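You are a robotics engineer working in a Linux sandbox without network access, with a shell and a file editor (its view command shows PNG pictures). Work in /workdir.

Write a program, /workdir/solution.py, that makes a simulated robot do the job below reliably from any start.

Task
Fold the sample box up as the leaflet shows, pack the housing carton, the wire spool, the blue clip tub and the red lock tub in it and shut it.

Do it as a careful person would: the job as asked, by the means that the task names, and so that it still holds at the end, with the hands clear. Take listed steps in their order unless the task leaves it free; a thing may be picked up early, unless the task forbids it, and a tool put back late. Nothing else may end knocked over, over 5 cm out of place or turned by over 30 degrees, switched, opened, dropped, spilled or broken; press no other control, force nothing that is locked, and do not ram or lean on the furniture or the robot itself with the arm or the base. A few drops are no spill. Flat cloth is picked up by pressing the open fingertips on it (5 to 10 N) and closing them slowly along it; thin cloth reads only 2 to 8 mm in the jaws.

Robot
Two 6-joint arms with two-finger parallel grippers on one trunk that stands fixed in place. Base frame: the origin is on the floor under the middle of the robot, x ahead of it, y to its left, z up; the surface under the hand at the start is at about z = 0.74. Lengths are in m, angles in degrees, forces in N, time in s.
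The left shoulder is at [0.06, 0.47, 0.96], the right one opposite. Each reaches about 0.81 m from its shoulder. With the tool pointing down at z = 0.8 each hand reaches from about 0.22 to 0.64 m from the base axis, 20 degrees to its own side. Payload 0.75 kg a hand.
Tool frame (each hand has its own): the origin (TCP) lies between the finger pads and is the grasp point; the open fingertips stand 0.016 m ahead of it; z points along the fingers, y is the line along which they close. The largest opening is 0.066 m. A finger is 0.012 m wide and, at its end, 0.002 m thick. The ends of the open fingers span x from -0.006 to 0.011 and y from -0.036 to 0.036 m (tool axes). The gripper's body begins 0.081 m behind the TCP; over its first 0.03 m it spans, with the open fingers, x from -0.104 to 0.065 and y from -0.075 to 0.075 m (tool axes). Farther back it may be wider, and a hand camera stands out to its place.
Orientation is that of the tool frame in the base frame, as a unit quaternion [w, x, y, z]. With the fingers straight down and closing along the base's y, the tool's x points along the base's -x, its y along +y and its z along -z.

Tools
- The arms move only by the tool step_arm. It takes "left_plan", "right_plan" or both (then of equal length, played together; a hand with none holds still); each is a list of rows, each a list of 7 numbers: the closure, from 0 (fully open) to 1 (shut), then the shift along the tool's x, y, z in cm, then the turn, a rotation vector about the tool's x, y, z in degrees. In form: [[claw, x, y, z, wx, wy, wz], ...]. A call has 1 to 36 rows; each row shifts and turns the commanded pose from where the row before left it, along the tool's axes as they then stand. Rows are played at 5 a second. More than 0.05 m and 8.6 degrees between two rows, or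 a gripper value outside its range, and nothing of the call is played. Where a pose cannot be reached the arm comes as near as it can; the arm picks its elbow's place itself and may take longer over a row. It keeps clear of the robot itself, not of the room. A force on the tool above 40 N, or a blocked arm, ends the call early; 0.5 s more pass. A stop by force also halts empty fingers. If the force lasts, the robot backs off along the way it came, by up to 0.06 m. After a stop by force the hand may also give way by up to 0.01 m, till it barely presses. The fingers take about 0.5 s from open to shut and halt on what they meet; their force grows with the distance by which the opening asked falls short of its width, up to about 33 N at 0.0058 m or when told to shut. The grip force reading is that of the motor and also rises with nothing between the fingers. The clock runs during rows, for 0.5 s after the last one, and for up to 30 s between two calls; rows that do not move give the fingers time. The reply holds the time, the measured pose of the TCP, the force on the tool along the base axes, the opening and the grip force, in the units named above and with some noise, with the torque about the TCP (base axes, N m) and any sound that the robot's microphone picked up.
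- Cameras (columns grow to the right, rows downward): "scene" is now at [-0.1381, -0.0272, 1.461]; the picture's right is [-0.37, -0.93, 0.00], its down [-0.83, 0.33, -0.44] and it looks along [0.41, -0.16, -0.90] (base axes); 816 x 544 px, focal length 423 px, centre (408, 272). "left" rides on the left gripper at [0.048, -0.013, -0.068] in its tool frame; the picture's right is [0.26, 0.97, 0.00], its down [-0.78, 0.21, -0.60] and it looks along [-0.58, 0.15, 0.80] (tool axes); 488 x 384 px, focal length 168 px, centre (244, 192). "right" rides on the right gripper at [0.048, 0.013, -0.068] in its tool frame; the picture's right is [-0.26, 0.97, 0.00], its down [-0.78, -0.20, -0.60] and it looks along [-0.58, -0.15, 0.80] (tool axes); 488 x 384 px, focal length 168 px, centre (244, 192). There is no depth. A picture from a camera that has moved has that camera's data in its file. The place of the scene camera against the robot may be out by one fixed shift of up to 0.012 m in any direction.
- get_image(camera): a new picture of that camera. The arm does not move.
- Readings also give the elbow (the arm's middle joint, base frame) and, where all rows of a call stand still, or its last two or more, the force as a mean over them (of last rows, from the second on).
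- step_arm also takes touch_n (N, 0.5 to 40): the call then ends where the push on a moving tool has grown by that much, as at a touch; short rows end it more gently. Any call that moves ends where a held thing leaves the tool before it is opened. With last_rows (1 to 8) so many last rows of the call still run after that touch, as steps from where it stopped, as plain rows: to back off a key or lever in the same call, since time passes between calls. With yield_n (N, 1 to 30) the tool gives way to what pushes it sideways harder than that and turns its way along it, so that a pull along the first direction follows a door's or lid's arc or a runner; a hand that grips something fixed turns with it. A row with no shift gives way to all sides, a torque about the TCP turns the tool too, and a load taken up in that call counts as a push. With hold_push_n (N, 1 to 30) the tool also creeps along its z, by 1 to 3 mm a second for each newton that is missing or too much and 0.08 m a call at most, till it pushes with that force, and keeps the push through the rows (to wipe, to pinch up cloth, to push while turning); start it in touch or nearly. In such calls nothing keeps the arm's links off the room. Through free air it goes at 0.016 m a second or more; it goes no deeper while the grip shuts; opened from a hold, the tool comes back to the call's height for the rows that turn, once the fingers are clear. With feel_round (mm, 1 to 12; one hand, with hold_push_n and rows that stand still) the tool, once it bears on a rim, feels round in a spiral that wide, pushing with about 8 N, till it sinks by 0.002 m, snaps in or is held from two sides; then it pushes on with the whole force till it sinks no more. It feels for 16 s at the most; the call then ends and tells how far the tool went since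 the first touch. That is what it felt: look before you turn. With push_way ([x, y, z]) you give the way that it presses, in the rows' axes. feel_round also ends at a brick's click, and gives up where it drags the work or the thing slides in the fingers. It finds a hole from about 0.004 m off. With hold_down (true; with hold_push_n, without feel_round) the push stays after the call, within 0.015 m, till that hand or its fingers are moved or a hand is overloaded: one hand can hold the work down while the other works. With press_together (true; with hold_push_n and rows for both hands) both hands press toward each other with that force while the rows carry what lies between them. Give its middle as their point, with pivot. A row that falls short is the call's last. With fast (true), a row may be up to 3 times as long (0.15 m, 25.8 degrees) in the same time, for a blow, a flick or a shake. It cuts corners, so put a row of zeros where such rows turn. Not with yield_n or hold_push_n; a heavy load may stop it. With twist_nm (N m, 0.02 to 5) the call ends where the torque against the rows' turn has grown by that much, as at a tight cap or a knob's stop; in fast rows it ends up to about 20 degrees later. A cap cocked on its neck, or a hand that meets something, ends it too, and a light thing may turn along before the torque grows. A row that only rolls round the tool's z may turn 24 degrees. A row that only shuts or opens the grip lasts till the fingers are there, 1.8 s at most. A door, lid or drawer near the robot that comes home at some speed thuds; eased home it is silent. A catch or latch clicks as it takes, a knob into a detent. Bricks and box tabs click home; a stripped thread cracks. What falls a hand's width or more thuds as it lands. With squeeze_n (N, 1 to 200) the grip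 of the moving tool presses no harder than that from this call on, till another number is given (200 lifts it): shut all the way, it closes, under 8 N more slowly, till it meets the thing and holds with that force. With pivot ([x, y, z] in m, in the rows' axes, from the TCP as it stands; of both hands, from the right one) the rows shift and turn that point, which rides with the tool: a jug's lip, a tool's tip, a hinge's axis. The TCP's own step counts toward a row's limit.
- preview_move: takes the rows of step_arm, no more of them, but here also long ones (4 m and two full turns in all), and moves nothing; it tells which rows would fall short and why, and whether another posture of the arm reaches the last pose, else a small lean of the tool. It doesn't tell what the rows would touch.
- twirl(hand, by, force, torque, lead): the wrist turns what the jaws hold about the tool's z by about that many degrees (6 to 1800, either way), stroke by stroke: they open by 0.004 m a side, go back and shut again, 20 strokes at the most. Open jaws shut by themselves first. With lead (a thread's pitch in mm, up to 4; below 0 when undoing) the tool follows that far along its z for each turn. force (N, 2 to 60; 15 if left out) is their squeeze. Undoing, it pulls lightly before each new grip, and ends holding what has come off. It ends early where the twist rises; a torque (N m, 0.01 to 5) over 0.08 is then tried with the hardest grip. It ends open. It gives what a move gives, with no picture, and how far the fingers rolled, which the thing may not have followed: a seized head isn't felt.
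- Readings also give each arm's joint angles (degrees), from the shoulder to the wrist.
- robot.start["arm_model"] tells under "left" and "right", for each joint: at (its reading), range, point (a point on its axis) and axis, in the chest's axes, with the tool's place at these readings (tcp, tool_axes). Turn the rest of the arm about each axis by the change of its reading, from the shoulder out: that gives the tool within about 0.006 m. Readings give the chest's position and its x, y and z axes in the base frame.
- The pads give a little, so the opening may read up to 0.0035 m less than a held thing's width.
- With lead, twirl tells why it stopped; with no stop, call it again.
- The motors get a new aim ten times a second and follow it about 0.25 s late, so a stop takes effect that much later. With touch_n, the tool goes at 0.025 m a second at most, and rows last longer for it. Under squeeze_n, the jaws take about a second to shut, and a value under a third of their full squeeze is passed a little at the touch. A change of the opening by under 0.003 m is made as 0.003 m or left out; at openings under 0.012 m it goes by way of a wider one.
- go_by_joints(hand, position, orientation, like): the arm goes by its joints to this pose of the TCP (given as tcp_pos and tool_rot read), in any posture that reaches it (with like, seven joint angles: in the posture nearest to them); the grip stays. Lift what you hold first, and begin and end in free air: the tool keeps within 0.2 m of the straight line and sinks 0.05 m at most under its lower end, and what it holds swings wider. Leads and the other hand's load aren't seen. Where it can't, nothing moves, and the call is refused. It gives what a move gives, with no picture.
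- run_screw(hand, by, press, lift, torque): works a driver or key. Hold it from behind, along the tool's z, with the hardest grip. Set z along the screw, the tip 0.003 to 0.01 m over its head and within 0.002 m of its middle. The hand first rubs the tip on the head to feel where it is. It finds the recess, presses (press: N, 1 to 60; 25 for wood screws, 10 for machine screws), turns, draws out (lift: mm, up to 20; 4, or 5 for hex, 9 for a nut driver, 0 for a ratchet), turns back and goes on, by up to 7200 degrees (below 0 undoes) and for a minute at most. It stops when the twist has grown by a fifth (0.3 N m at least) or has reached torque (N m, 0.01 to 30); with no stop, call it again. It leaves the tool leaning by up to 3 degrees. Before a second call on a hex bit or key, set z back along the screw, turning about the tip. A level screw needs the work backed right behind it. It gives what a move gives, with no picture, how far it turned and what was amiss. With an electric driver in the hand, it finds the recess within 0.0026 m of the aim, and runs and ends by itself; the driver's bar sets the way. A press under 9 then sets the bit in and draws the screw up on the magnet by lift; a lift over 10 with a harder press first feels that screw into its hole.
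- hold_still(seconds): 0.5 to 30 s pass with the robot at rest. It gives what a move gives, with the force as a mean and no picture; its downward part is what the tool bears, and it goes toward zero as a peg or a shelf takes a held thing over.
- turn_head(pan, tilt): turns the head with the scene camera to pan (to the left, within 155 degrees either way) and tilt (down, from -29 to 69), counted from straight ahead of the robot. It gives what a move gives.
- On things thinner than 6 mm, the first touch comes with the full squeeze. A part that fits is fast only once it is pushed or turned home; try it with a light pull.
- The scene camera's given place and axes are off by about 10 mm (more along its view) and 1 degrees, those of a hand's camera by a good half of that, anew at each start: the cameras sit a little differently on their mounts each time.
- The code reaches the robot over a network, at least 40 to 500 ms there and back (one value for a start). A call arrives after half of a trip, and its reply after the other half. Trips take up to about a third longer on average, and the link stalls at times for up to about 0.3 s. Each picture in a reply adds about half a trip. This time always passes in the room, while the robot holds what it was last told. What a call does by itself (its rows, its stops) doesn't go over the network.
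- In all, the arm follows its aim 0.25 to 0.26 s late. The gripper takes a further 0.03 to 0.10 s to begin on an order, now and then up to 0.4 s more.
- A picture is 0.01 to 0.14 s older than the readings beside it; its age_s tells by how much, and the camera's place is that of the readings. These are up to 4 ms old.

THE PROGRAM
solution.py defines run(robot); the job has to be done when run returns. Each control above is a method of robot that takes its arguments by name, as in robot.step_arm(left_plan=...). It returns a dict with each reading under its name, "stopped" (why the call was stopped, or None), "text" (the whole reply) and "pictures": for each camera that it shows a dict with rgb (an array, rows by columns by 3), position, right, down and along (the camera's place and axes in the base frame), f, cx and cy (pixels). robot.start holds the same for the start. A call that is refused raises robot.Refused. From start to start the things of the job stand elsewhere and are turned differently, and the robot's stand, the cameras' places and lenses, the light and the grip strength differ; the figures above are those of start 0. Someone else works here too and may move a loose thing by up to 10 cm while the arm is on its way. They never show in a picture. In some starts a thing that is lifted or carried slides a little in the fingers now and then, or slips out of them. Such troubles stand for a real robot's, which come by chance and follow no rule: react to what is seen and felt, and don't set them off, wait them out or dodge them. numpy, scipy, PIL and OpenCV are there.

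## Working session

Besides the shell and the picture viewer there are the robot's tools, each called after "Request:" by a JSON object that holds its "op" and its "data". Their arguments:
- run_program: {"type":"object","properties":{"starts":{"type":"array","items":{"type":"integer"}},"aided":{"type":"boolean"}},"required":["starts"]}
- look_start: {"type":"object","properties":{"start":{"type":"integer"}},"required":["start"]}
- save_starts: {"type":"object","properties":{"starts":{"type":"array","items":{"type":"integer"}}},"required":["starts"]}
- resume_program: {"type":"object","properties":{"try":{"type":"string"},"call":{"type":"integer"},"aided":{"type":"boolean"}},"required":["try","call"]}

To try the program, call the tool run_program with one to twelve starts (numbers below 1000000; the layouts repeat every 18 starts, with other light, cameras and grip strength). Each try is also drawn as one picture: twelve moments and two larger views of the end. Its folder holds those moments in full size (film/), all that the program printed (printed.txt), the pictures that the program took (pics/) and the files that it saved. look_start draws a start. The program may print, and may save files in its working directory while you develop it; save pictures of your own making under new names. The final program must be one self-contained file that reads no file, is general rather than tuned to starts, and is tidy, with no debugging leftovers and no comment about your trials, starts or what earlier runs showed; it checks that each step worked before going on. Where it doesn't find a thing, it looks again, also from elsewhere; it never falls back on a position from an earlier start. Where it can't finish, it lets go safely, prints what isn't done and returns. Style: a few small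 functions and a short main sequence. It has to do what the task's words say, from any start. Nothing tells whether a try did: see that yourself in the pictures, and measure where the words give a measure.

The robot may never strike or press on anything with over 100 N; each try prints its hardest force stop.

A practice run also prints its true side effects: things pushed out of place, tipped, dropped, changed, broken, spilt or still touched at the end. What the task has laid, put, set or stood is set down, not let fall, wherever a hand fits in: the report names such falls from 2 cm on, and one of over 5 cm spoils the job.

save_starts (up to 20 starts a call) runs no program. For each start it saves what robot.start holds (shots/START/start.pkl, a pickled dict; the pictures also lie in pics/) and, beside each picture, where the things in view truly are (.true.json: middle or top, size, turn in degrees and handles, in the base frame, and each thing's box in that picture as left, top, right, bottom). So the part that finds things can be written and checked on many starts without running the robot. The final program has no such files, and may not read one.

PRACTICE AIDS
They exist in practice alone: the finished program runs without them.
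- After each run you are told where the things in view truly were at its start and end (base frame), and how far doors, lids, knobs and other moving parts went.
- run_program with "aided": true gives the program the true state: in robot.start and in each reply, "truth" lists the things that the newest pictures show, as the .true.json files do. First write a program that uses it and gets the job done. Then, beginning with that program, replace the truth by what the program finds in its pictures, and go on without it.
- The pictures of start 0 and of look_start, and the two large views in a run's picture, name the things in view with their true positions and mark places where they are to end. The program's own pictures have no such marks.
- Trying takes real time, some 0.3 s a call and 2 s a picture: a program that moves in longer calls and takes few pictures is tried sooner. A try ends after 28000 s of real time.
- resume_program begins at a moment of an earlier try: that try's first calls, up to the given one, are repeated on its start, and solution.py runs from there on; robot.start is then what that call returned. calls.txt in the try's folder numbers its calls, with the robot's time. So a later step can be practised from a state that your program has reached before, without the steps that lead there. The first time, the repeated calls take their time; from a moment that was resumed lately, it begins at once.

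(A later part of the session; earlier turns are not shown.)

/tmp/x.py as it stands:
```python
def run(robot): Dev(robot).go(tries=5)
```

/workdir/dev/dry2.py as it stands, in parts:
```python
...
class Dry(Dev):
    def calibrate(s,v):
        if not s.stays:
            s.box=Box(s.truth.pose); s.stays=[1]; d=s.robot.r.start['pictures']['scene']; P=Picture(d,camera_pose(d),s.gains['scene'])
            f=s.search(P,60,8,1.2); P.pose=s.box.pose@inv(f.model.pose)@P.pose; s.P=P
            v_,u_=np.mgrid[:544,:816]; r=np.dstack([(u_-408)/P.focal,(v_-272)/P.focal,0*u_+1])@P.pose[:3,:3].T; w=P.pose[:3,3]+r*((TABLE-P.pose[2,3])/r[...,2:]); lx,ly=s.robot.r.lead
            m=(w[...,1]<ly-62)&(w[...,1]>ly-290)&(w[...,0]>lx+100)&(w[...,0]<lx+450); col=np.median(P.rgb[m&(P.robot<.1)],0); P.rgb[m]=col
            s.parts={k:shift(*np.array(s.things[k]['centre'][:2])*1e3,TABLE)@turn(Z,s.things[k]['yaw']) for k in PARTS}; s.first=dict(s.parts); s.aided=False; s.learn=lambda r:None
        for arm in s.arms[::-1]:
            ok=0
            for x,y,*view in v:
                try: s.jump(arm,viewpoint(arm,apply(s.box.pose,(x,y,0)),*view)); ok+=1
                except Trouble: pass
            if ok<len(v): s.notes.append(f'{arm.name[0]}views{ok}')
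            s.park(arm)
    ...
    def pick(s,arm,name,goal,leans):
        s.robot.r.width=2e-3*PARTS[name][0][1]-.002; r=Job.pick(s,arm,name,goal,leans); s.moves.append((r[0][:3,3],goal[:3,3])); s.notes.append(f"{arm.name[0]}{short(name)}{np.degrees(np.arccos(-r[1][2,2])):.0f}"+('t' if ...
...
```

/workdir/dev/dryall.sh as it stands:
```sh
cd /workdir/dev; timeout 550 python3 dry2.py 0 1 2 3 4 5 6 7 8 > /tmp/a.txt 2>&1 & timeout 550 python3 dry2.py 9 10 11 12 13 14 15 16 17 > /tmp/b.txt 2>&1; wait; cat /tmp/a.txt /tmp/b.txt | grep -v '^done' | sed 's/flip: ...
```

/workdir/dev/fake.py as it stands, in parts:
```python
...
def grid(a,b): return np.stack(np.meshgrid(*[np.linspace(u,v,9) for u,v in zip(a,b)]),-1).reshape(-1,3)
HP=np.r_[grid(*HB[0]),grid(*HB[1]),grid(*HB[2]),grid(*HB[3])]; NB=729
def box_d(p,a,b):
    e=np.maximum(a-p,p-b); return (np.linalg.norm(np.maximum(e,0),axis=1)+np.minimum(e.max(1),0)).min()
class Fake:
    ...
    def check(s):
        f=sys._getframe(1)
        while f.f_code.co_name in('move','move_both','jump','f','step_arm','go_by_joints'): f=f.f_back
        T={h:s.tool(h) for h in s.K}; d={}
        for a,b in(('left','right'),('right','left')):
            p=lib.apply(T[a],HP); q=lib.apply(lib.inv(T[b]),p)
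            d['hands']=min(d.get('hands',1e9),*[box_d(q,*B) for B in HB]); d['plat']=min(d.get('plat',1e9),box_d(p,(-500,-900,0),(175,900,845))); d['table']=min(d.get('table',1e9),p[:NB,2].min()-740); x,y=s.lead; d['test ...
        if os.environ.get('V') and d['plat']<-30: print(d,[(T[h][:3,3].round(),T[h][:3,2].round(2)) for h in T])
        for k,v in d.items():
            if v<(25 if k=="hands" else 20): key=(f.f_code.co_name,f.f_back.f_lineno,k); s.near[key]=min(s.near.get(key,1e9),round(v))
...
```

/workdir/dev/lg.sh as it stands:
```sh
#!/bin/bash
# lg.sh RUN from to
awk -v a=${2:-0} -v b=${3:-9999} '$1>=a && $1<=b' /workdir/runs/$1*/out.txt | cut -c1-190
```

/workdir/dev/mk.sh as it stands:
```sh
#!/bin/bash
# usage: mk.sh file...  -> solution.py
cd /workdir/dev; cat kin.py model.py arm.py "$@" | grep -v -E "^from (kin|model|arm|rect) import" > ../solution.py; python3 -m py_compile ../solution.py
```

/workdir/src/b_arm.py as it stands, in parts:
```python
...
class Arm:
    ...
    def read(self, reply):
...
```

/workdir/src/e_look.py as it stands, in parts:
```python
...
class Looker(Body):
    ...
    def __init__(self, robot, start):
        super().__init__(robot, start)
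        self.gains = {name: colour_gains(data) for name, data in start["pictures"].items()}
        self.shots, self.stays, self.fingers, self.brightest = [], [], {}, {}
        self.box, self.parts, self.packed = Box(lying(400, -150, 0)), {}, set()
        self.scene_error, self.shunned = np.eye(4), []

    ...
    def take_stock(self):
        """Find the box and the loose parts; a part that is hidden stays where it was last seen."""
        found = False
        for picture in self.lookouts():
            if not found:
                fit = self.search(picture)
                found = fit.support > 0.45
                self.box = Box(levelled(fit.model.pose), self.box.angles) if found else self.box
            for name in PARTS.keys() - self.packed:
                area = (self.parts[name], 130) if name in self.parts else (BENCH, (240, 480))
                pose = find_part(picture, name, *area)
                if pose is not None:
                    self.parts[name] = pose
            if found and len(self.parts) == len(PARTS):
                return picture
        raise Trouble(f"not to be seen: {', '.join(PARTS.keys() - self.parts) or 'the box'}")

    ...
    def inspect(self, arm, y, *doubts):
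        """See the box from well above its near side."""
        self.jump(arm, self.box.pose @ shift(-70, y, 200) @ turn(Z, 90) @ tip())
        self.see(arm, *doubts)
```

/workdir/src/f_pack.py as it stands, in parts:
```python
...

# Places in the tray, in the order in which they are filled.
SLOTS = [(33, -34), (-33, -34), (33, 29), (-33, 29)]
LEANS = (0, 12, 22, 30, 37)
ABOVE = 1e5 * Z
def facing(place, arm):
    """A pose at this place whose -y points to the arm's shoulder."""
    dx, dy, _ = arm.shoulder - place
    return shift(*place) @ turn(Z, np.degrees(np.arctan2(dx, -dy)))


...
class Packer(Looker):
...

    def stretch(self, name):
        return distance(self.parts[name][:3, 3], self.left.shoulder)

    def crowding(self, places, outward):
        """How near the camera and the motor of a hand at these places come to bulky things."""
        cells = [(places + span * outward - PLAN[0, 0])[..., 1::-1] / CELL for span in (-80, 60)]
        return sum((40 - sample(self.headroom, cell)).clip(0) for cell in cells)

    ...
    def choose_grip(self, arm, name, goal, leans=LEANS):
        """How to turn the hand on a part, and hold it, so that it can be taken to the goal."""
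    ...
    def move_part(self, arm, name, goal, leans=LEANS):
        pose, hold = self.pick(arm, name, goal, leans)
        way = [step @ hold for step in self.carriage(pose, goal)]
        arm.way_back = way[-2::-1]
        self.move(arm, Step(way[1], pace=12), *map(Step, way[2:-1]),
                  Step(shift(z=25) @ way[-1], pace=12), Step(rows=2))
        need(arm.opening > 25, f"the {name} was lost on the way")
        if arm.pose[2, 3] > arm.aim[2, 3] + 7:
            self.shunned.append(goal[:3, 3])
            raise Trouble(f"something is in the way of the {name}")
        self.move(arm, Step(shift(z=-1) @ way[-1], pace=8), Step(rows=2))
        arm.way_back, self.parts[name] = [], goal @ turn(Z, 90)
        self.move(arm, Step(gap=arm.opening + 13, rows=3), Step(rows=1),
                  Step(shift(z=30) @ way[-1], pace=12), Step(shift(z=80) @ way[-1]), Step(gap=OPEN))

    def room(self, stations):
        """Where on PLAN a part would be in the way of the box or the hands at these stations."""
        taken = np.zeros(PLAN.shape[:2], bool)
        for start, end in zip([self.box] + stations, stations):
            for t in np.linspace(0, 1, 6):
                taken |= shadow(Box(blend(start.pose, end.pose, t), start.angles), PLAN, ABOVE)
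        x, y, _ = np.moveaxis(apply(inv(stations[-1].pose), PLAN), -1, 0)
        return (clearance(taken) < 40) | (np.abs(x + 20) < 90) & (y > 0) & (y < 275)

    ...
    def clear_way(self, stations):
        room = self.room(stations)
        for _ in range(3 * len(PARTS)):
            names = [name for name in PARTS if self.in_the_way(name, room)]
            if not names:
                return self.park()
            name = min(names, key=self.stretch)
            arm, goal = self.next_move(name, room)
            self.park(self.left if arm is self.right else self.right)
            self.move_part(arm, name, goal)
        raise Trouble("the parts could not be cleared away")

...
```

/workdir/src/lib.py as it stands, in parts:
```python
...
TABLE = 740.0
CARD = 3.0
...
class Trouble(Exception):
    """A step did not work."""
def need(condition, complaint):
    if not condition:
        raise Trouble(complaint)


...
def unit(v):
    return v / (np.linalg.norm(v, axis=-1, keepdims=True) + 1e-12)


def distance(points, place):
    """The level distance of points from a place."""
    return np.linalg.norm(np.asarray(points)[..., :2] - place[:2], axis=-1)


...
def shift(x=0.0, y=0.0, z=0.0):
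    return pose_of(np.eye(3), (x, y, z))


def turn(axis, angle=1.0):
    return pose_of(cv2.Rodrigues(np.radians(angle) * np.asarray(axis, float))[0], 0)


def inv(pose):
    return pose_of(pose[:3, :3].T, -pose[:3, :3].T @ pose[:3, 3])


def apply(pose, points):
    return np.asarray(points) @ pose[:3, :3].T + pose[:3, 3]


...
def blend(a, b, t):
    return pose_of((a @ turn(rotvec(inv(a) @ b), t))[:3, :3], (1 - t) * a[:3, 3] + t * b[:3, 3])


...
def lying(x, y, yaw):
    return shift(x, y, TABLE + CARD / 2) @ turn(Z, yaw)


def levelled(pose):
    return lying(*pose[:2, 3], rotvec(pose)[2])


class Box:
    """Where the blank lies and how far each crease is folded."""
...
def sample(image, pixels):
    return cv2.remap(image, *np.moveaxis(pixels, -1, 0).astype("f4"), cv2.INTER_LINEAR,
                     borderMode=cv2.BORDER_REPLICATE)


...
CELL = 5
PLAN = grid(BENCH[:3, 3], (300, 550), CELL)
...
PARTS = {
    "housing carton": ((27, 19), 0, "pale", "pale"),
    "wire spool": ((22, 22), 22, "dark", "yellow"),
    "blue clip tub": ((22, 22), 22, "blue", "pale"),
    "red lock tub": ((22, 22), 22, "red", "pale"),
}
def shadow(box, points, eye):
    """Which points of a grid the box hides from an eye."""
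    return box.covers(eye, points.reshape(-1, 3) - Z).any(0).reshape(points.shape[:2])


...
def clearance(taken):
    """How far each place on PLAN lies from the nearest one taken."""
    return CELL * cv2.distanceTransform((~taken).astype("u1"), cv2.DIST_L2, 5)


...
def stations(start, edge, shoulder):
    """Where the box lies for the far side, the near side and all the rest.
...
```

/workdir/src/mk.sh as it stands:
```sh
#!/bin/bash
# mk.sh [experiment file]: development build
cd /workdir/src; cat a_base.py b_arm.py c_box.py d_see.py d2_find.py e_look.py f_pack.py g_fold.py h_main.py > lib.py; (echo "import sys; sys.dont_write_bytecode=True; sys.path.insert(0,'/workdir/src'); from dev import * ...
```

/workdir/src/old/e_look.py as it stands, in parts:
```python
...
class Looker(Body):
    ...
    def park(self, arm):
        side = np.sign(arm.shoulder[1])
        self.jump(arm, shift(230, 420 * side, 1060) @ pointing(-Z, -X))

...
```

View /workdir/v/a.png

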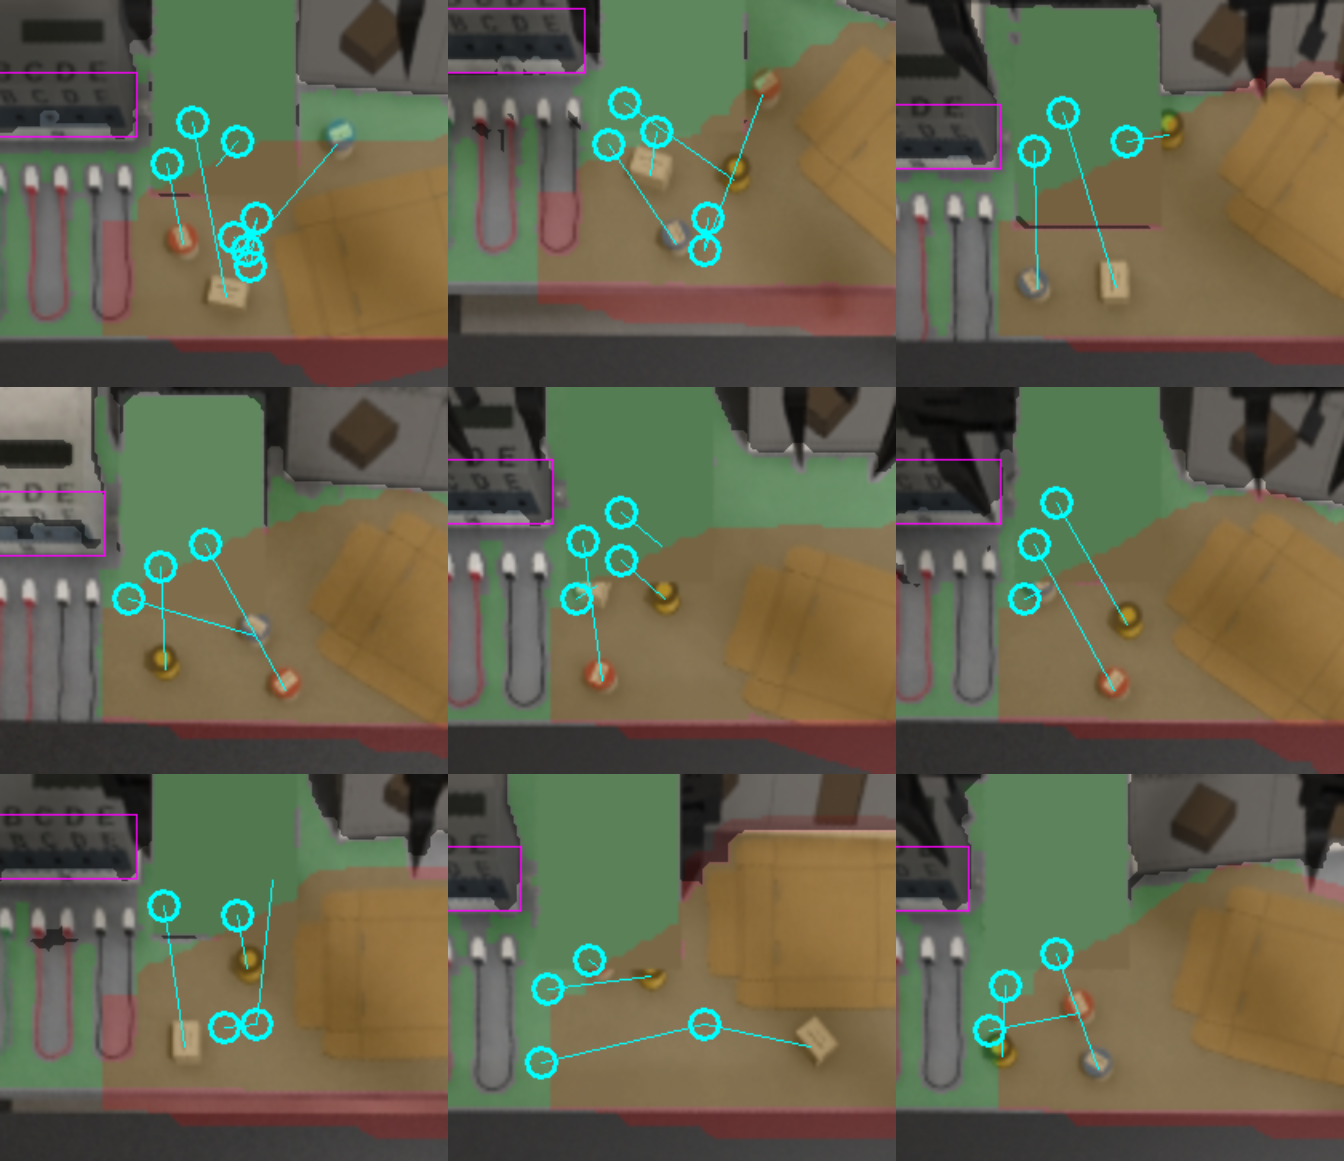

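```bash
cd /workdir/src; python3 - <<'E'
s=open('f_pack.py').read()
a=s.index('    def room(self, stations):')
s=s[:a]+'''    def relocate(self, arm, name, allowed, cost=0):
        """Move a part to the best bare place of those allowed; False if this hand cannot."""
        open_table, reach = clearance(~self.table), distance(PLAN, arm.shoulder)
        apart = np.min([distance(PLAN, place) for place in self.places(name) + self.shunned], 0)
        way = distance(PLAN, self.parts[name][:3, 3])
        crowding = self.crowding(PLAN, unit((PLAN - arm.shoulder) * (1, 1, 0)))
        allowed = (allowed & (open_table > 40) & (apart > 60) & (way > 10) & (crowding < 15)
                   & (reach < 672) & (PLAN[..., 0] > 285) & (clearance(shadow(self.box, PLAN, ABOVE)) > 40))
        cost = (cost + 0.1 * way + 0.7 * (70 - open_table).clip(0) + 2 * (70 - apart).clip(0) + crowding
                + (np.abs(reach - 430) - 100).clip(0))
        goal = facing(PLAN.reshape(-1, 3)[(cost + 1e6 * ~allowed).argmin()], arm)
        if not (allowed.any() and self.choose_grip(arm, name, goal)):
            return False
        self.move_part(arm, name, goal)
        return True

    def room(self, stations):
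        """Where on PLAN a part would be in the way of the box or the hands at these stations."""
        taken = np.zeros(PLAN.shape[:2], bool)
        for start, end in zip([self.box] + stations, stations):
            for t in np.linspace(0, 1, 6):
                taken |= shadow(Box(blend(start.pose, end.pose, t), start.angles), PLAN, ABOVE)
        x, y, _ = np.moveaxis(apply(inv(stations[-1].pose), PLAN), -1, 0)
        return (clearance(taken) < 30) | (np.abs(x + 20) < 85) & (y > 0) & (y < 270)

    def clear_way(self, stations):
        """Move loose parts out of the room; a hand that cannot puts them where the other can."""
        room, middle = self.room(stations), distance(PLAN, (360, 0))
        for _ in range(2 * len(PARTS)):
            names = [name for name in self.loose(30)
                     if room.flat[distance(PLAN, self.parts[name][:3, 3]).argmin()]]
            if not names:
                return self.park()
            name = min(names, key=lambda name: self.stretch(name, self.left))
            need(any(self.relocate(arm, name, *where) for where in [[clearance(room) > 14], [middle < 90, middle]]
                     for arm in self.arms), f"there is no room for the {name}")
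        raise Trouble("the parts could not be cleared away")

    def loose(self, slack=0):
        """The parts that do not lie in the tray, clear of its walls."""
        places = {name: apply(inv(self.box.pose), self.parts[name][:3, 3]) for name in PARTS}
        return [name for name, (x, y, _) in places.items() if not self.packed and (
            self.box.angles["front"] < 80 or abs(x) > 50 + slack or abs(y + 5) > 44 + slack)]

    def free_slot(self, arm, name):
        """A free place in the tray, as far from the arm as may be, and how the hand may lean there."""
        side = np.sign(arm.shoulder[1])
        spots = grid((0, -4, CARD / 2), (44, 38), 2).reshape(-1, 3)
        cost = np.min([distance(spots, slot) for slot in SLOTS], 0) + spots @ (-0.02, 0.1 * side, 0)
        for place in apply(inv(self.box.pose), self.places(name)):
            cost += 5 * (60 - distance(spots, place)).clip(0)
        spot = spots[cost.argmin()]
        slot = levelled(self.box.pose) @ shift(*spot) @ turn(Z, 90 + 90 * side)
        return slot, LEANS[:4] if side * spot[1] < -20 else LEANS[:3]

    def stow(self, name):
        """Put a part in the tray and see that it lies there, or else bring it nearer."""
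        arms = sorted(self.arms, key=lambda arm: self.stretch(name, arm))
        for arm in arms:
            slot, leans = self.free_slot(arm, name)
            if self.choose_grip(arm, name, slot, leans):
                self.move_part(arm, name, slot, leans)
                return self.spot(arm, name, TABLE + CARD, 12)
        need(any(self.relocate(arm, name, distance(PLAN, arm.shoulder) < 590) for arm in arms),
             f"the {name} is out of reach")

    def pack(self):
        """Put the parts in the tray, the farthest first."""
        self.inspect(self.left, 20)
        for _ in range(3 * len(PARTS)):
            if self.loose():
                self.stow(max(self.loose(), key=lambda name: min(self.stretch(name, arm) for arm in self.arms)))
        need(not self.loose(), f"not in the box: {', '.join(self.loose())}")
        self.packed = True
'''
def rep(a,b):
    global s
    assert s.count(a)==1,a; s=s.replace(a,b)
rep('''    def stretch(self, name):
        return distance(self.parts[name][:3, 3], self.left.shoulder)''','''    def stretch(self, name, arm):
        return distance(self.parts[name][:3, 3], arm.shoulder)''')
rep('''        pose, hold = self.pick(arm, name, goal, leans)
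''','''        self.park(self.left if arm is self.right else self.right)
        pose, hold = self.pick(arm, name, goal, leans)
''')
rep('''# Places in the tray, in the order in which they are filled.
SLOTS = [(33, -34), (-33, -34), (33, 29), (-33, 29)]''','''SLOTS = list(product((32, -32), (-34, 30)))''')
rep('''        cells = [(places + span * outward - PLAN[0, 0])[..., 1::-1] / CELL for span in (-80, 60)]
        return sum((40 - sample(self.headroom, cell)).clip(0) for cell in cells)''','''        cells = [(places + span * outward - PLAN[0, 0])[..., 1::-1] / CELL for span in (-80, 60)]
        return sum((40 - sample(self.headroom, cell)).clip(0) for cell in cells)''')
rep('''        self.inspect(self.left, 20)
        for _ in range(3''','''        self.inspect(self.left, 20)
        self.headroom = np.minimum(self.headroom, clearance(shadow(self.box, PLAN, ABOVE)) + 15)
        for _ in range(3''')
open('f_pack.py','w').write(s)
s=open('e_look.py').read()
rep("Box(lying(400, -150, 0)), {}, set()","Box(lying(400, -150, 0)), {}, False")
rep("for name in PARTS.keys() - self.packed:","for name in [] if self.packed else PARTS:")
open('e_look.py','w').write(s)
E
bash mk.sh /tmp/x.py; cd ../dev; sed -i 's/(w\[...,1\]>ly-290)/(w[...,1]>ly-260)/' dry2.py; time bash dryall.sh | sed 's/calibrate@[0-9]*:plat=[-0-9]*//; s/flip@32:table=[-0-9]*//' | cut -c1-260
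```

```text
0 690 s lrlt0 lhc22 lws22 lws22 lhc22 rbct0 lrlt0 |  move_part@1092:tester=1 pick@32:tester=2 move_part@1140:tester=2 cpu 12
1 669 s lws0 lbct0 lrlt22 lws12 lhc0 lbct0 | cpu 12
2 716 s lviews5 lbct0 lhc12 lws30 rrlt30 lws22 lhc12 lbct0 rrlt0 | cpu 12
3 670 s lhc0 lbct0 lws22 lhc12 lrlt0 lbct0 | cpu 11
4 654 s lhc0 lbct12 lrlt12 lws0 lhc0 | cpu 11
5 687 s lws0 lbct0 lrlt0 lbct12 lhc12 lws0 lrlt0 |  pick@32:tester=14 move_part@1140:tester=14 cpu 12
6 680 s lrlt0 lws12 lbct12 lhc12 lrlt0 lws0 |  pick@32:tester=9 move_part@1140:tester=9 cpu 12
7 709 s lrlt0 lws0 rhc0 lbct12 lrlt12 rhc0 lws0 | cpu 12
8 645 s lrlt22 lbct12 lws0 lhc0 | cpu 11
9 674 s lviews5 lbct0 lhc12 rws22 lhc12 lrlt12 lbct0 | move_part@1092:tester=-2 pick@32:tester=-5 move_part@1140:tester=-5 cpu 12
10 687 s lws0 lrlt0 lbct0 lhc12 lbct12 lrlt0 lws0 |  move_part@1092:tester=7 pick@32:tester=-8 move_part@1140:tester=-8 cpu 12
11 691 s lws0 lbct0 lrlt12 lrlt12 lhc12 lws0 lbct0 | pick@32:tester=19 move_part@1140:tester=19 cpu 11
12 681 s lrlt0 lbct0 lws12 lhc12 lbct0 lrlt0 | pick@32:tester=13 move_part@1140:tester=13 cpu 11
13 687 s lrlt0 lhc0 lws12 lws12 lbct12 lrlt0 lhc0 |  move_part@1092:tester=8 pick@32:tester=9 move_part@1140:tester=9 cpu 12
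14 687 s lrlt0 lbct0 lws12 lws12 lhc12 lrlt0 lbct0 |  move_part@1092:tester=8 pick@32:tester=9 move_part@1140:tester=9 cpu 12
15 635 s lws12 lrlt12 lbct0 lhc0 | cpu 11
16 693 s lhc12 lws22 rbct37 lrlt30 lws22 lhc12 rbct0 | pick@32:tester=-5 move_part@1140:tester=-5 cpu 13
17 664 s lbct0 lws22 lhc12 lbct0 lrlt0 | cpu 11
real	1m52.100s
user	3m41.989s
sys	0m0.671s
```

```bash
cd /workdir/dev; python3 - <<'E'
s=open('fake.py').read()
s=s.replace("box_d(p,(x+189,y-42,700),(x+289,y+430,820))","box_d(lib.apply(T[a],HT),(x+189,y-42,700),(x+289,y+430,820))")
s=s.replace("def box_d","HT=np.r_[grid((-35,-75,-150),(35,75,-81)),grid((-104,-30,-150),(0,30,-81)),grid((-8,-45,-81),(16,45,-20)),grid((40,-42,-95),(68,16,-52))]\ndef box_d")
open('fake.py','w').write(s)
E
(python3 dry2.py 0 9 6 > /tmp/a.txt & python3 dry2.py 10 16 13 > /tmp/b.txt; wait); cat /tmp/a.txt /tmp/b.txt | grep -v ^done | sed 's/calibrate@[0-9]*:plat=[-0-9]*//; s/flip@32:table=[-0-9]*//' | cut -c1-260;  python3 - <<'E'
import cv2,numpy as np
ims=[cv2.resize(cv2.imread(f'/tmp/f/{n:02d}.png')[:,60:340],None,fx=1.6,fy=1.6) for n in (0,2,9,10,13,16)]
cv2.imwrite('/workdir/v/a.png',np.vstack([np.hstack(ims[i:i+3]) for i in range(0,6,3)]))
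E
```

```text
0 690 s lrlt0 lhc22 lws22 lws22 lhc22 rbct0 lrlt0 |  move_part@1092:tester=4 pick@32:tester=5 move_part@1140:tester=5 cpu 11
9 674 s lviews5 lbct0 lhc12 rws22 lhc12 lrlt12 lbct0 | move_part@1092:tester=7 pick@32:tester=-1 move_part@1140:tester=-1 cpu 10
6 680 s lrlt0 lws12 lbct12 lhc12 lrlt0 lws0 |  cpu 10
10 687 s lws0 lrlt0 lbct0 lhc12 lbct12 lrlt0 lws0 |  move_part@1092:tester=16 pick@32:tester=8 move_part@1140:tester=8 cpu 10
16 693 s lhc12 lws22 rbct37 lrlt30 lws22 lhc12 rbct0 | pick@32:tester=-3 move_part@1140:tester=-3 cpu 11
13 687 s lrlt0 lhc0 lws12 lws12 lbct12 lrlt0 lhc0 |  move_part@1092:tester=14 pick@32:tester=15 move_part@1140:tester=15 cpu 10
```

View /workdir/v/a.png

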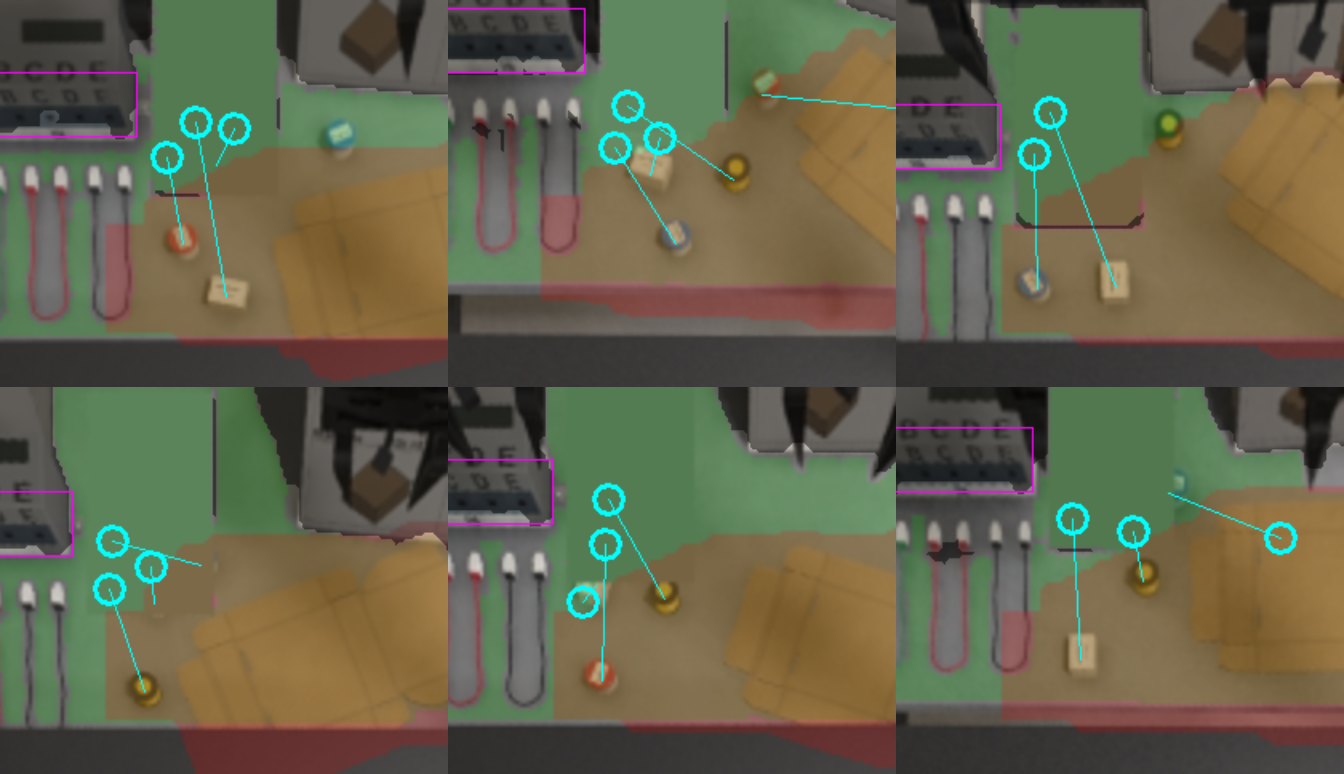

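```bash
cd /workdir/src; cat > final.sh <<'E'
#!/bin/bash
# builds the self-contained program without the development hooks
cd /workdir/src; bash mk.sh; python3 - <<'P'
import re
s=open('lib.py').read()
s=re.sub(r'    def note_\w+\(self, \*a\):\n        pass\n\n','',s)
s=re.sub(r' *self\.note_\w+\(.*\)\n','',s)
assert 'note_' not in s
open('../solution.py','w').write(s); compile(s,'s','exec')
P
E
bash mk.sh /tmp/x.py; cat ../solution.py
```

```text
import sys; sys.dont_write_bytecode=True; sys.path.insert(0,'/workdir/src'); from dev import *
def run(robot): Dev(robot).go(tries=5)
```

Request:
{"op": "run_program", "data": {"starts": [0,11,16], "aided": true}}

```text
start 0: the program ran to its end; ended at 936 s after 427 calls; force stops 1, the hardest at 40 N; side effects: none; picture: runs/067_start0/film.png
truly, at the start (base frame, m): sample box middle [0.339, -0.216, 0.741], turned -167.0 degrees; housing carton middle [0.286, 0.046, 0.751], turned -101.0 degrees; sample box inside top [0.34, -0.218, 0.743], turned -167.0 degrees; wire spool middle [0.492, 0.062, 0.751], turned -16.0 degrees; blue clip tub middle [0.525, -0.127, 0.751], turned 113.0 degrees; red lock tub middle [0.368, 0.114, 0.751], turned 20.0 degrees; sample box inner wall middle [0.304, -0.062, 0.741], turned to 0.0 degrees (shut 90.0, open 0.0); sample box wall top middle [0.31, -0.088, 0.741], turned to -0.0 degrees (shut 90.0, open 0.0); sample box left front ear middle [0.423, -0.087, 0.741], turned to -0.0 degrees (shut 90.0, open 0.0); sample box front wall middle [0.316, -0.114, 0.741], turned to -0.0 degrees (shut 90.0, open 0.0); black test lead middle [0.348, 0.229, 0.743]; black lead plug middle [0.467, 0.206, 0.746], turned -90.0 degrees; sample box right side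 middle [0.232, -0.241, 0.741], turned to 0.0 degrees (shut 90.0, open 0.0); sample box right front ear middle [0.208, -0.136, 0.741], turned to -0.0 degrees (shut 90.0, open 0.0); sample box left side middle [0.447, -0.192, 0.741], turned to 0.0 degrees (shut 90.0, open 0.0); sample box back wall middle [0.363, -0.319, 0.741], turned to -0.0 degrees (shut 90.0, open 0.0)
truly, at the end (base frame, m): sample box inside top [0.343, -0.027, 0.743], turned 178.0 degrees; red test lead middle [0.348, 0.327, 0.743]; black test lead middle [0.348, 0.229, 0.743]; green lead plug middle [0.467, 0.402, 0.746], turned -90.0 degrees; red lead plug middle [0.467, 0.35, 0.746], turned -90.0 degrees; red lead plug middle [0.467, 0.304, 0.746], turned -90.0 degrees; black lead plug middle [0.467, 0.252, 0.746], turned -90.0 degrees
truly, parts that move: sample box inner wall turns from 90 (shut) to 0 (open) degrees: 0 at the start, 0 to 108.3 on the way, 90.7 at the end; sample box wall top turns from 90 (shut) to 0 (open) degrees: -0 at the start, -0.2 to 97.2 on the way, 88.4 at the end; sample box left front ear turns from 90 (shut) to 0 (open) degrees: -0 at the start, -1.9 to 143.4 on the way, 89.6 at the end; sample box front wall turns from 90 (shut) to 0 (open) degrees: -0 at the start, -0.7 to 94.6 on the way, 89.4 at the end; sample box right side turns from 90 (shut) to 0 (open) degrees: 0 at the start, 0 to 135.1 on the way, 89.6 at the end; sample box right front ear turns from 90 (shut) to 0 (open) degrees: -0 at the start, -1.1 to 145.3 on the way, 89.6 at the end; sample box left side turns from 90 (shut) to 0 (open) degrees: 0 at the start, 0 to 135.9 on the way, 89.6 at the end; sample box back wall turns from 90 (shut) to 0 (open) degrees: -0 at the start, -4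 to 90.5 on the way, 87.4 at the end
124 fold up the near side : stopped in row 3 (right hand): the force on the tool passed its limit at 40 N (the readings are from after the stop); the commanded pose is now the measured one
384 shut the lid : the flap did not go in
412 shut the lid : the lid does not stay shut
done 11 936

start 11: the program ran to its end; ended at 981 s after 402 calls; force stops 0; side effects: none; picture: runs/067_start11/film.png
truly, at the start (base frame, m): sample box middle [0.38, -0.273, 0.741], turned 149.0 degrees; housing carton middle [0.543, 0.16, 0.751], turned 7.0 degrees; sample box inside top [0.379, -0.275, 0.743], turned 149.0 degrees; wire spool middle [0.308, 0.141, 0.751], turned -15.0 degrees; blue clip tub middle [0.362, 0.002, 0.751], turned 57.0 degrees; red lock tub middle [0.276, -0.046, 0.751], turned -47.0 degrees; sample box right front ear middle [0.34, -0.125, 0.741], turned to -0.0 degrees (shut 90.0, open 0.0); sample box right side middle [0.285, -0.217, 0.741], turned to 0.0 degrees (shut 90.0, open 0.0); sample box front wall middle [0.434, -0.183, 0.741], turned to -0.0 degrees (shut 90.0, open 0.0); sample box inner wall middle [0.461, -0.137, 0.741], turned to 0.0 degrees (shut 90.0, open 0.0); sample box wall top middle [0.448, -0.16, 0.741], turned to -0.0 degrees (shut 90.0, open 0.0); black lead plug middle [0.417, 0.256, 0.746], turned -90.0 degrees; sample box back wall middle [0.327, -0.364, 0.741], turned to -0.0 degrees (shut 90.0, open 0.0); sample box right back ear middle [0.232, -0.308, 0.741], turned to 0.0 degrees (shut 90.0, open 0.0); sample box left side middle [0.475, -0.329, 0.741], turned to 0.0 degrees (shut 90.0, open 0.0); black test lead middle [0.298, 0.279, 0.743]
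truly, at the end (base frame, m): sample box inside top [0.321, -0.019, 0.743], turned -180.0 degrees; red test lead middle [0.298, 0.377, 0.743]; black test lead middle [0.298, 0.279, 0.743]; red lead plug middle [0.417, 0.4, 0.746], turned -90.0 degrees; green lead plug middle [0.417, 0.452, 0.746], turned -90.0 degrees; red lead plug middle [0.417, 0.354, 0.746], turned -90.0 degrees; black lead plug middle [0.417, 0.302, 0.746], turned -90.0 degrees; black lead plug middle [0.417, 0.256, 0.746], turned -90.0 degrees; orange t-shirt middle [0.361, -0.699, 0.77], its own corners (two of the hem, then the upper outer ends) [[0.307, -0.717, 0.741], [0.319, -0.654, 0.741], [0.349, -0.602, 0.741], [0.407, -0.72, 0.745]], the middle of its top edge [0.35, -0.646, 0.771], 21% lying open; sample box back wall middle [0.321, -0.1, 0.765], turned to 87.3 degrees (shut 90.0, open 0.0)
truly, parts that move: sample box right front ear turns from 90 (shut) to 0 (open) degrees: -0 at the start, -0.4 to 145.9 on the way, 89.6 at the end; sample box right side turns from 90 (shut) to 0 (open) degrees: 0 at the start, 0 to 133.7 on the way, 89.2 at the end; sample box front wall turns from 90 (shut) to 0 (open) degrees: -0 at the start, -0.4 to 94.9 on the way, 89.4 at the end; sample box inner wall turns from 90 (shut) to 0 (open) degrees: 0 at the start, 0 to 108.1 on the way, 89.9 at the end; sample box wall top turns from 90 (shut) to 0 (open) degrees: -0 at the start, -0.3 to 96.9 on the way, 89.3 at the end; sample box back wall turns from 90 (shut) to 0 (open) degrees: -0 at the start, -2.8 to 90.5 on the way, 87.3 at the end; sample box right back ear turns from 90 (shut) to 0 (open) degrees: 0 at the start, -0.6 to 156.3 on the way, 89.4 at the end; sample box left side turns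 from 90 (shut) to 0 (open) degrees: 0 at the start, 0 to 135.2 on the way, 89.2 at the end
240 fold and lock the front wall : the left hand lost the card
done 11 980

start 16: the program ran to its end; ended at 857 s after 405 calls; force stops 1, the hardest at 40 N; side effects: none; picture: runs/067_start16/film.png
truly, at the start (base frame, m): sample box middle [0.439, -0.238, 0.741], turned -179.0 degrees; housing carton middle [0.324, 0.112, 0.751], turned 1.0 degrees; sample box inside top [0.439, -0.24, 0.743], turned -179.0 degrees; wire spool middle [0.447, 0.015, 0.751], turned 144.0 degrees; blue clip tub middle [0.585, -0.027, 0.751], turned 80.0 degrees; red lock tub middle [0.618, 0.085, 0.751], turned 84.0 degrees; sample box right side middle [0.329, -0.24, 0.741], turned to 0.0 degrees (shut 90.0, open 0.0); sample box right front ear middle [0.327, -0.133, 0.741], turned to -0.0 degrees (shut 90.0, open 0.0); sample box front wall middle [0.437, -0.133, 0.741], turned to -0.0 degrees (shut 90.0, open 0.0); sample box wall top middle [0.437, -0.106, 0.741], turned to -0.0 degrees (shut 90.0, open 0.0); sample box inner wall middle [0.436, -0.08, 0.741], turned to 0.0 degrees (shut 90.0, open 0.0); sample box right back ear middle [0.331, -0.345, 0.741], turned to 0.0 degrees (shut 90.0, open 0.0); sample box back wall middle [0.441, -0.343, 0.741], turned to -0.0 degrees (shut 90.0, open 0.0); sample box left side middle [0.549, -0.236, 0.741], turned to 0.0 degrees (shut 90.0, open 0.0); black test lead middle [0.398, 0.229, 0.743]; sample box left front ear middle [0.547, -0.129, 0.741], turned to -0.0 degrees (shut 90.0, open 0.0)
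truly, at the end (base frame, m): sample box inside top [0.331, -0.027, 0.743], turned 179.0 degrees; red test lead middle [0.398, 0.327, 0.743]; black test lead middle [0.398, 0.229, 0.743]; green lead plug middle [0.517, 0.402, 0.746], turned -90.0 degrees; red lead plug middle [0.517, 0.35, 0.746], turned -90.0 degrees
truly, parts that move: sample box right side turns from 90 (shut) to 0 (open) degrees: 0 at the start, 0 to 134.3 on the way, 89.1 at the end; sample box right front ear turns from 90 (shut) to 0 (open) degrees: -0 at the start, -0.5 to 145.6 on the way, 89.6 at the end; sample box front wall turns from 90 (shut) to 0 (open) degrees: -0 at the start, -3.9 to 94.8 on the way, 89.4 at the end; sample box wall top turns from 90 (shut) to 0 (open) degrees: -0 at the start, -0.3 to 92.1 on the way, 88.5 at the end; sample box inner wall turns from 90 (shut) to 0 (open) degrees: 0 at the start, 0 to 109.8 on the way, 90.6 at the end; sample box right back ear turns from 90 (shut) to 0 (open) degrees: 0 at the start, -0.2 to 157.3 on the way, 90 at the end; sample box back wall turns from 90 (shut) to 0 (open) degrees: -0 at the start, -2.4 to 90.5 on the way, 88.6 at the end; sample box left side turns from 90 (shut) to 0 (open) degrees: 0 at the start, 0 to 134.7 on the way, 89.1 at the end
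108 fold up the near side : stopped in row 2 (right hand): the force on the tool passed its limit at 40 N (the readings are from after the stop); the commanded pose is now the measured one
378 shut the lid : the flap did not go in
390 shut the lid : the lid does not stay shut
done 11 857
```

```bash
cd /workdir; grep -n '=====' runs/067_start0/out.txt | cut -d: -f2 | tr '\n' ';'; echo; bash dev/lg.sh 067_start0 364 430 | grep -v 'let_go\|LET GO' | cut -c1-150
```

```text
1 ===== 0 find the box 1;31 ===== 1 find the parts 49;33 ===== 2 fold up the far side 49;107 ===== 3 fold up the near side 218;150 ===== 4 measure the box again 312;172 ===== 5 fold in the front ears 348;196 ===== 6 fold in the back ears 408;222 ===== 7 fold and lock the front wall 474;261 ===== 8 fold the back wall, the wings and the flap 558;321 ===== 9 pack the parts 701;364 ===== 10 shut the lid 787;
364 part bct s0.88 -2.6,2.0 
364 ===== 10 shut the lid 787
366 fit scene s0.89 -2.5,4.1,-1.1 -0.3,0.1,-0.3 ns=94/89 flap=67/72
368 fit l s0.89 -2.8,1.6,0.3 -0.1,-0.1,0.5 ns=94/89 flap=67/72
370 push_lid l -4,80,49 e -0,0,-0 g0/25 F17 
371 jump r rlt@=376,3,3
373 push_lid r 0,-42,92 e 2,1,3 g0/25 F13 back=90 lid=41 @=343,-26,-2 hc@=310,-57,3 rlt@=375,3,3
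374 push_lid l -3,113,74 e -1,-0,-0 g0/25 F15 ws@=374,-59,3 rlt@=376,3,3
375 push_lid r -1,-30,72 e 0,-0,2 g0/25 F15 lid=64
376 push_lid l -2,68,80 e 1,2,-1 g0/24 F14 flap=100 bct@=314,7,3
377 push_lid r -2,-26,62 e 1,1,1 g0/26 F15 lid=75 flap=97 @=344,-26,-2
377 push_lid l -3,73,55 e 0,1,-1 g0/25 F5 
378 push_lid r -1,-24,57 e 1,2,1 g0/26 F8 lid=80
379 push_lid l -4,118,62 e -0,-0,-0 g0/25 F15 
380 push_lid r -5,-25,65 e -2,-1,-2 g0/26 F8 lid=88 flap=92
381 unpin r -5,-25,166 e -2,-0,-1 g0/26 F8 
384 fit l s0.68 8.4,2.6,0.5 -0.0,-0.2,0.4 ns=94/89 lid=66/88
384 TROUBLE the flap did not go in shut<attempt
386 fit scene s0.59 -2.6,4.6,-1.1 -0.1,0.1,-0.1 ns=94/89 lid=64/88
388 fit r s0.51 5.6,3.2,0.0 0.0,-0.0,0.4 ns=94/89 lid=66/88
390 fit scene s0.59 -2.6,4.9,-1.6 -0.1,0.2,0.0 ns=93/89 lid=64/88
392 fit l s0.72 8.2,2.7,0.6 -0.1,-0.2,0.3 ns=94/89 lid=65/88
394 push_lid l 7,82,48 e -1,1,-1 g0/25 F19 
395 jump r back=87 lid=86
397 push_lid r 8,-41,90 e -0,1,1 g0/26 F12 
398 push_lid l 7,113,74 e -0,-1,-0 g0/24 F14 
399 push_lid r 8,-29,72 e -1,-0,1 g0/26 F15 
400 push_lid l 7,66,81 e -1,-1,0 g0/25 F12 
401 push_lid r 8,-24,63 e -0,1,2 g0/25 F12 
401 push_lid l 9,73,57 e 1,1,0 g0/25 F5 
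402 push_lid r 9,-24,55 e 0,0,-0 g0/26 F7 
403 push_lid l 7,119,63 e -0,-0,1 g0/25 F15 
404 push_lid r 7,-23,68 e -1,0,0 g0/25 F8 lid=89 flap=90
405 unpin r 6,-24,167 e -2,-0,-0 g0/26 F9 
408 fit l s0.72 6.2,-7.7,-0.2 -0.1,0.0,0.4 ns=94/89 back=98/87
410 shut l 7,63,116 e 1,0,-2 g60/0 F9 ns=90 lid=94 flap=86
412 fit l s0.58 4.6,3.8,0.1 0.1,-0.0,1.0 fs=86/90 ns=94/90 lid=70/94 flap=90/86
412 TROUBLE the lid does not stay shut shut<attempt
413 release l -64,14,258 e -0,1,-2 g60/0 F12 
415 fit scene s0.66 -3.5,5.5,-0.4 0.3,0.0,1.2 ns=94/90 lid=70/94 flap=90/86
417 fit r s0.83 -5.7,3.9,0.2 0.0,-0.0,0.6 fs=85/90 ns=94/90 nbe=86/90 flap=90/86
419 fit scene s0.93 -3.4,3.4,-1.4 -0.2,0.2,0.1 ns=94/90 nbe=86/90 flap=90/86
421 fit l s0.60 7.2,2.1,0.4 -0.1,-0.0,0.9 fs=85/90 ns=99/90 nbe=86/90 flap=90/86
423 shut l 6,74,115 e 0,1,-4 g60/0 F8 
425 fit l s0.62 4.9,2.4,-0.0 -0.0,0.1,1.0 fs=85/90 ns=102/90 nbe=86/90 flap=90/86
426 release l -63,21,259 e 1,0,-1 g60/0 F17 
```

View /workdir/runs/067_start0/film.png

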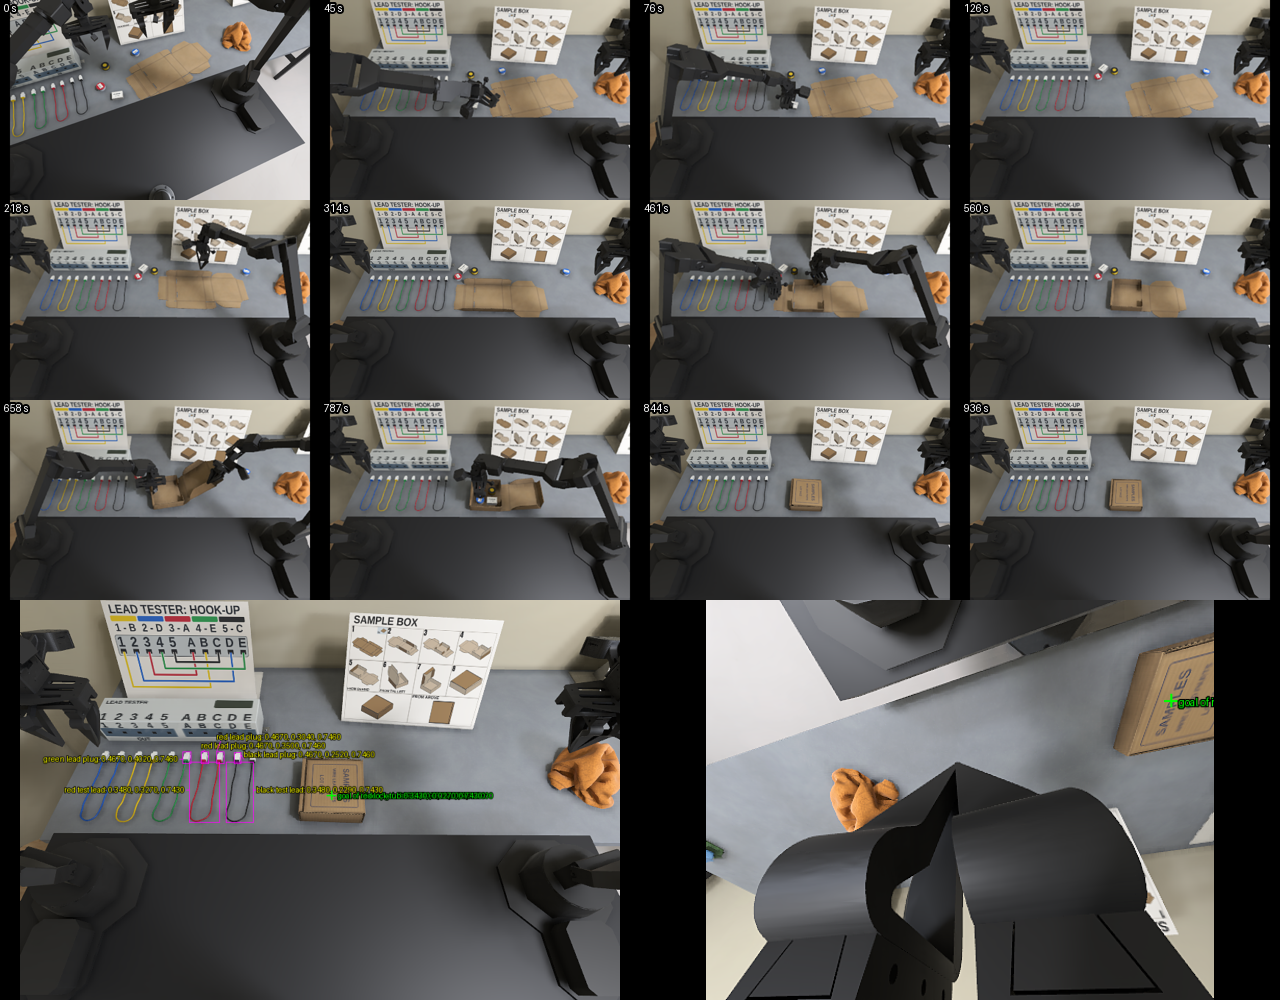

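```bash
cd /workdir/dev; cat ov.py; cat t_h.py; cd ..; bash dev/lg.sh 067_start16 366 405 | grep -v 'let_go\|LET GO\|push_lid' | cut -c1-150;  bash dev/lg.sh 067_start11 380 405 | grep -v 'let_go\|LET GO\|push_lid' | cut -c1-150
```

```text
import sys,glob,pickle,json; sys.dont_write_bytecode=True; sys.path.insert(0,'/workdir/src')
from dev import *
from PIL import Image
def load(run,n):
    R=sorted(glob.glob(f'/workdir/runs/{run}*'))[-1]
    ds=sorted(glob.glob(R+'/d/*.pkl'),key=lambda f:int(os.path.basename(f).split('_')[0]))
    ps=[f for f in sorted(glob.glob(R+'/pics/*.png'),key=lambda f:int(os.path.basename(f).split('_')[0])) if 'scene' not in f and '/000_' not in f]
    ps=ps[-len(ds):]
    out=[]
    for d,p in zip(ds,ps):
        k=int(os.path.basename(d).split('_')[0])
        if n is not None and k not in n: continue
        D=pickle.load(open(d,'rb')); j=json.load(open(p[:-3]+'json')); j['rgb']=np.array(Image.open(p).convert('RGB'))
        out.append((k,Picture(j,D['pose'],D['gains']),D,j))
    return out
def draw(pic,j,box,sc=2,col=(0,255,0),im=None):
    if im is None:
        im=cv2.resize((255*(j['rgb'][...,::-1]/255.)**.75).astype('u1'),None,fx=sc,fy=sc,interpolation=cv2.INTER_CUBIC)
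    e=box.edges(pic.pose[:3,3])
    for u,v in (pic.project(e.points)+.5)*sc-.5: cv2.circle(im,(int(round(u)),int(round(v))),1,col,-1)
    return im
if __name__=='__main__':
    ims=[]
    for k,pic,D,j in load(sys.argv[1],[int(a) for a in sys.argv[2:]] or None):
        im=draw(pic,j,Box(shift(0,-5)@D['truth'].pose,D['truth'].angles)); cv2.putText(im,str(k),(4,16),0,.55,(0,255,255),2); ims.append(im)
    cv2.imwrite('/workdir/v/a.png',np.hstack(ims))
from ov import *
t0=time.time()
H=[(0,0,0),(27,1,1),(45,10,5),(50,45,8),(50,52,35),(50,52,60),(90,85,95)]
for a in sys.argv[1:]:
    run,n=(a.split(':')+[''])[:2]
    for k,pic,D,j in load(run,[int(x) for x in n.split(',')] if n else None):
        T=D['truth']; B=Box(levelled(D['box'].pose),T.angles); o=[]
        for h in H:
            b=B.bent(front=h[0],top=h[1],inner=h[2])
            sp=np.r_[6,6,1.2,.4,.4,2,[8 if n in('front','top','inner') else 2 if T.angles[n]>3 else .2 for n in HINGES]]
            f=pic.fit(b,sp,D['tool'][:3,3],pic.card_edge,(24,16,10,6,4,3,2)); A=f.model.angles
            o.append(f"{A['front']:.0f},{A['top']:.0f},{A['inner']:.0f}:s{100*f.support:.0f}e{pic.evidence(f.model):.0f}")
        print(run,k,'T',fm([T.angles[n] for n in('front','top','inner')]),' '.join(o))
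print(time.time()-t0)
375 unpin r 2,-22,168 e -1,1,1 g0/20 F7 
378 fit l s0.63 14.2,4.0,-0.3 0.1,-0.2,-0.0 ns=94/89 lid=58/88 nw=93/88
378 TROUBLE the flap did not go in shut<attempt
380 fit scene s0.50 -43.1,2.8,-1.5 0.1,0.2,0.8 ns=94/89 lid=59/88 nw=93/88
382 fit r s0.71 24.0,1.8,0.6 0.0,-0.2,-0.8 nw=93/88
384 fit scene s0.95 3.3,1.4,-0.1 -0.3,0.0,-0.6 nw=93/88
386 fit l s0.61 13.8,2.6,0.3 0.0,-0.2,-0.2 nw=93/88
388 shut l 16,75,116 e 2,2,-3 g60/0 F9 lid=91
390 fit l s0.67 11.3,2.7,0.1 -0.0,0.0,-0.1 lid=70/91 nw=93/88
390 TROUBLE the lid does not stay shut shut<attempt
391 release l -56,24,261 e 1,1,1 g60/0 F28 
393 fit scene s0.75 3.6,2.3,0.6 0.2,-0.1,0.3 lid=70/91 nw=93/88
395 fit r s0.93 2.1,2.2,-0.1 -0.0,0.0,-0.1 ns=94/89 nw=93/88
397 fit scene s0.93 3.4,1.7,0.0 -0.2,-0.0,-0.6 ns=93/89 nw=93/88
399 fit l s0.66 13.4,1.4,0.2 -0.0,-0.1,0.0 ns=94/89 nw=93/88
401 shut l 15,74,115 e 2,2,-4 g60/0 F9 
403 fit l s0.78 11.2,0.6,-0.6 -0.0,0.2,0.2 fs=93/89 ns=94/89 nw=93/88
404 release l -57,22,260 e -0,0,0 g60/0 F26 
380 fit l s0.87 4.2,-4.6,-0.5 0.0,0.1,-1.0 ns=95/89 fbe=85/90
393 unpin r 3,-31,166 e -1,-0,0 g0/16 F6 
396 fit l s0.63 18.2,-4.8,0.3 0.0,-0.1,-1.0 ns=98/89 fbe=85/89
398 shut l 20,68,114 e 1,2,-4 g60/0 F8 lid=93
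400 fit l s0.63 15.2,-4.8,-0.1 -0.0,0.2,-1.0 ns=100/89 fbe=85/89
401 release l -52,18,258 e -0,1,-2 g60/0 F18 
```

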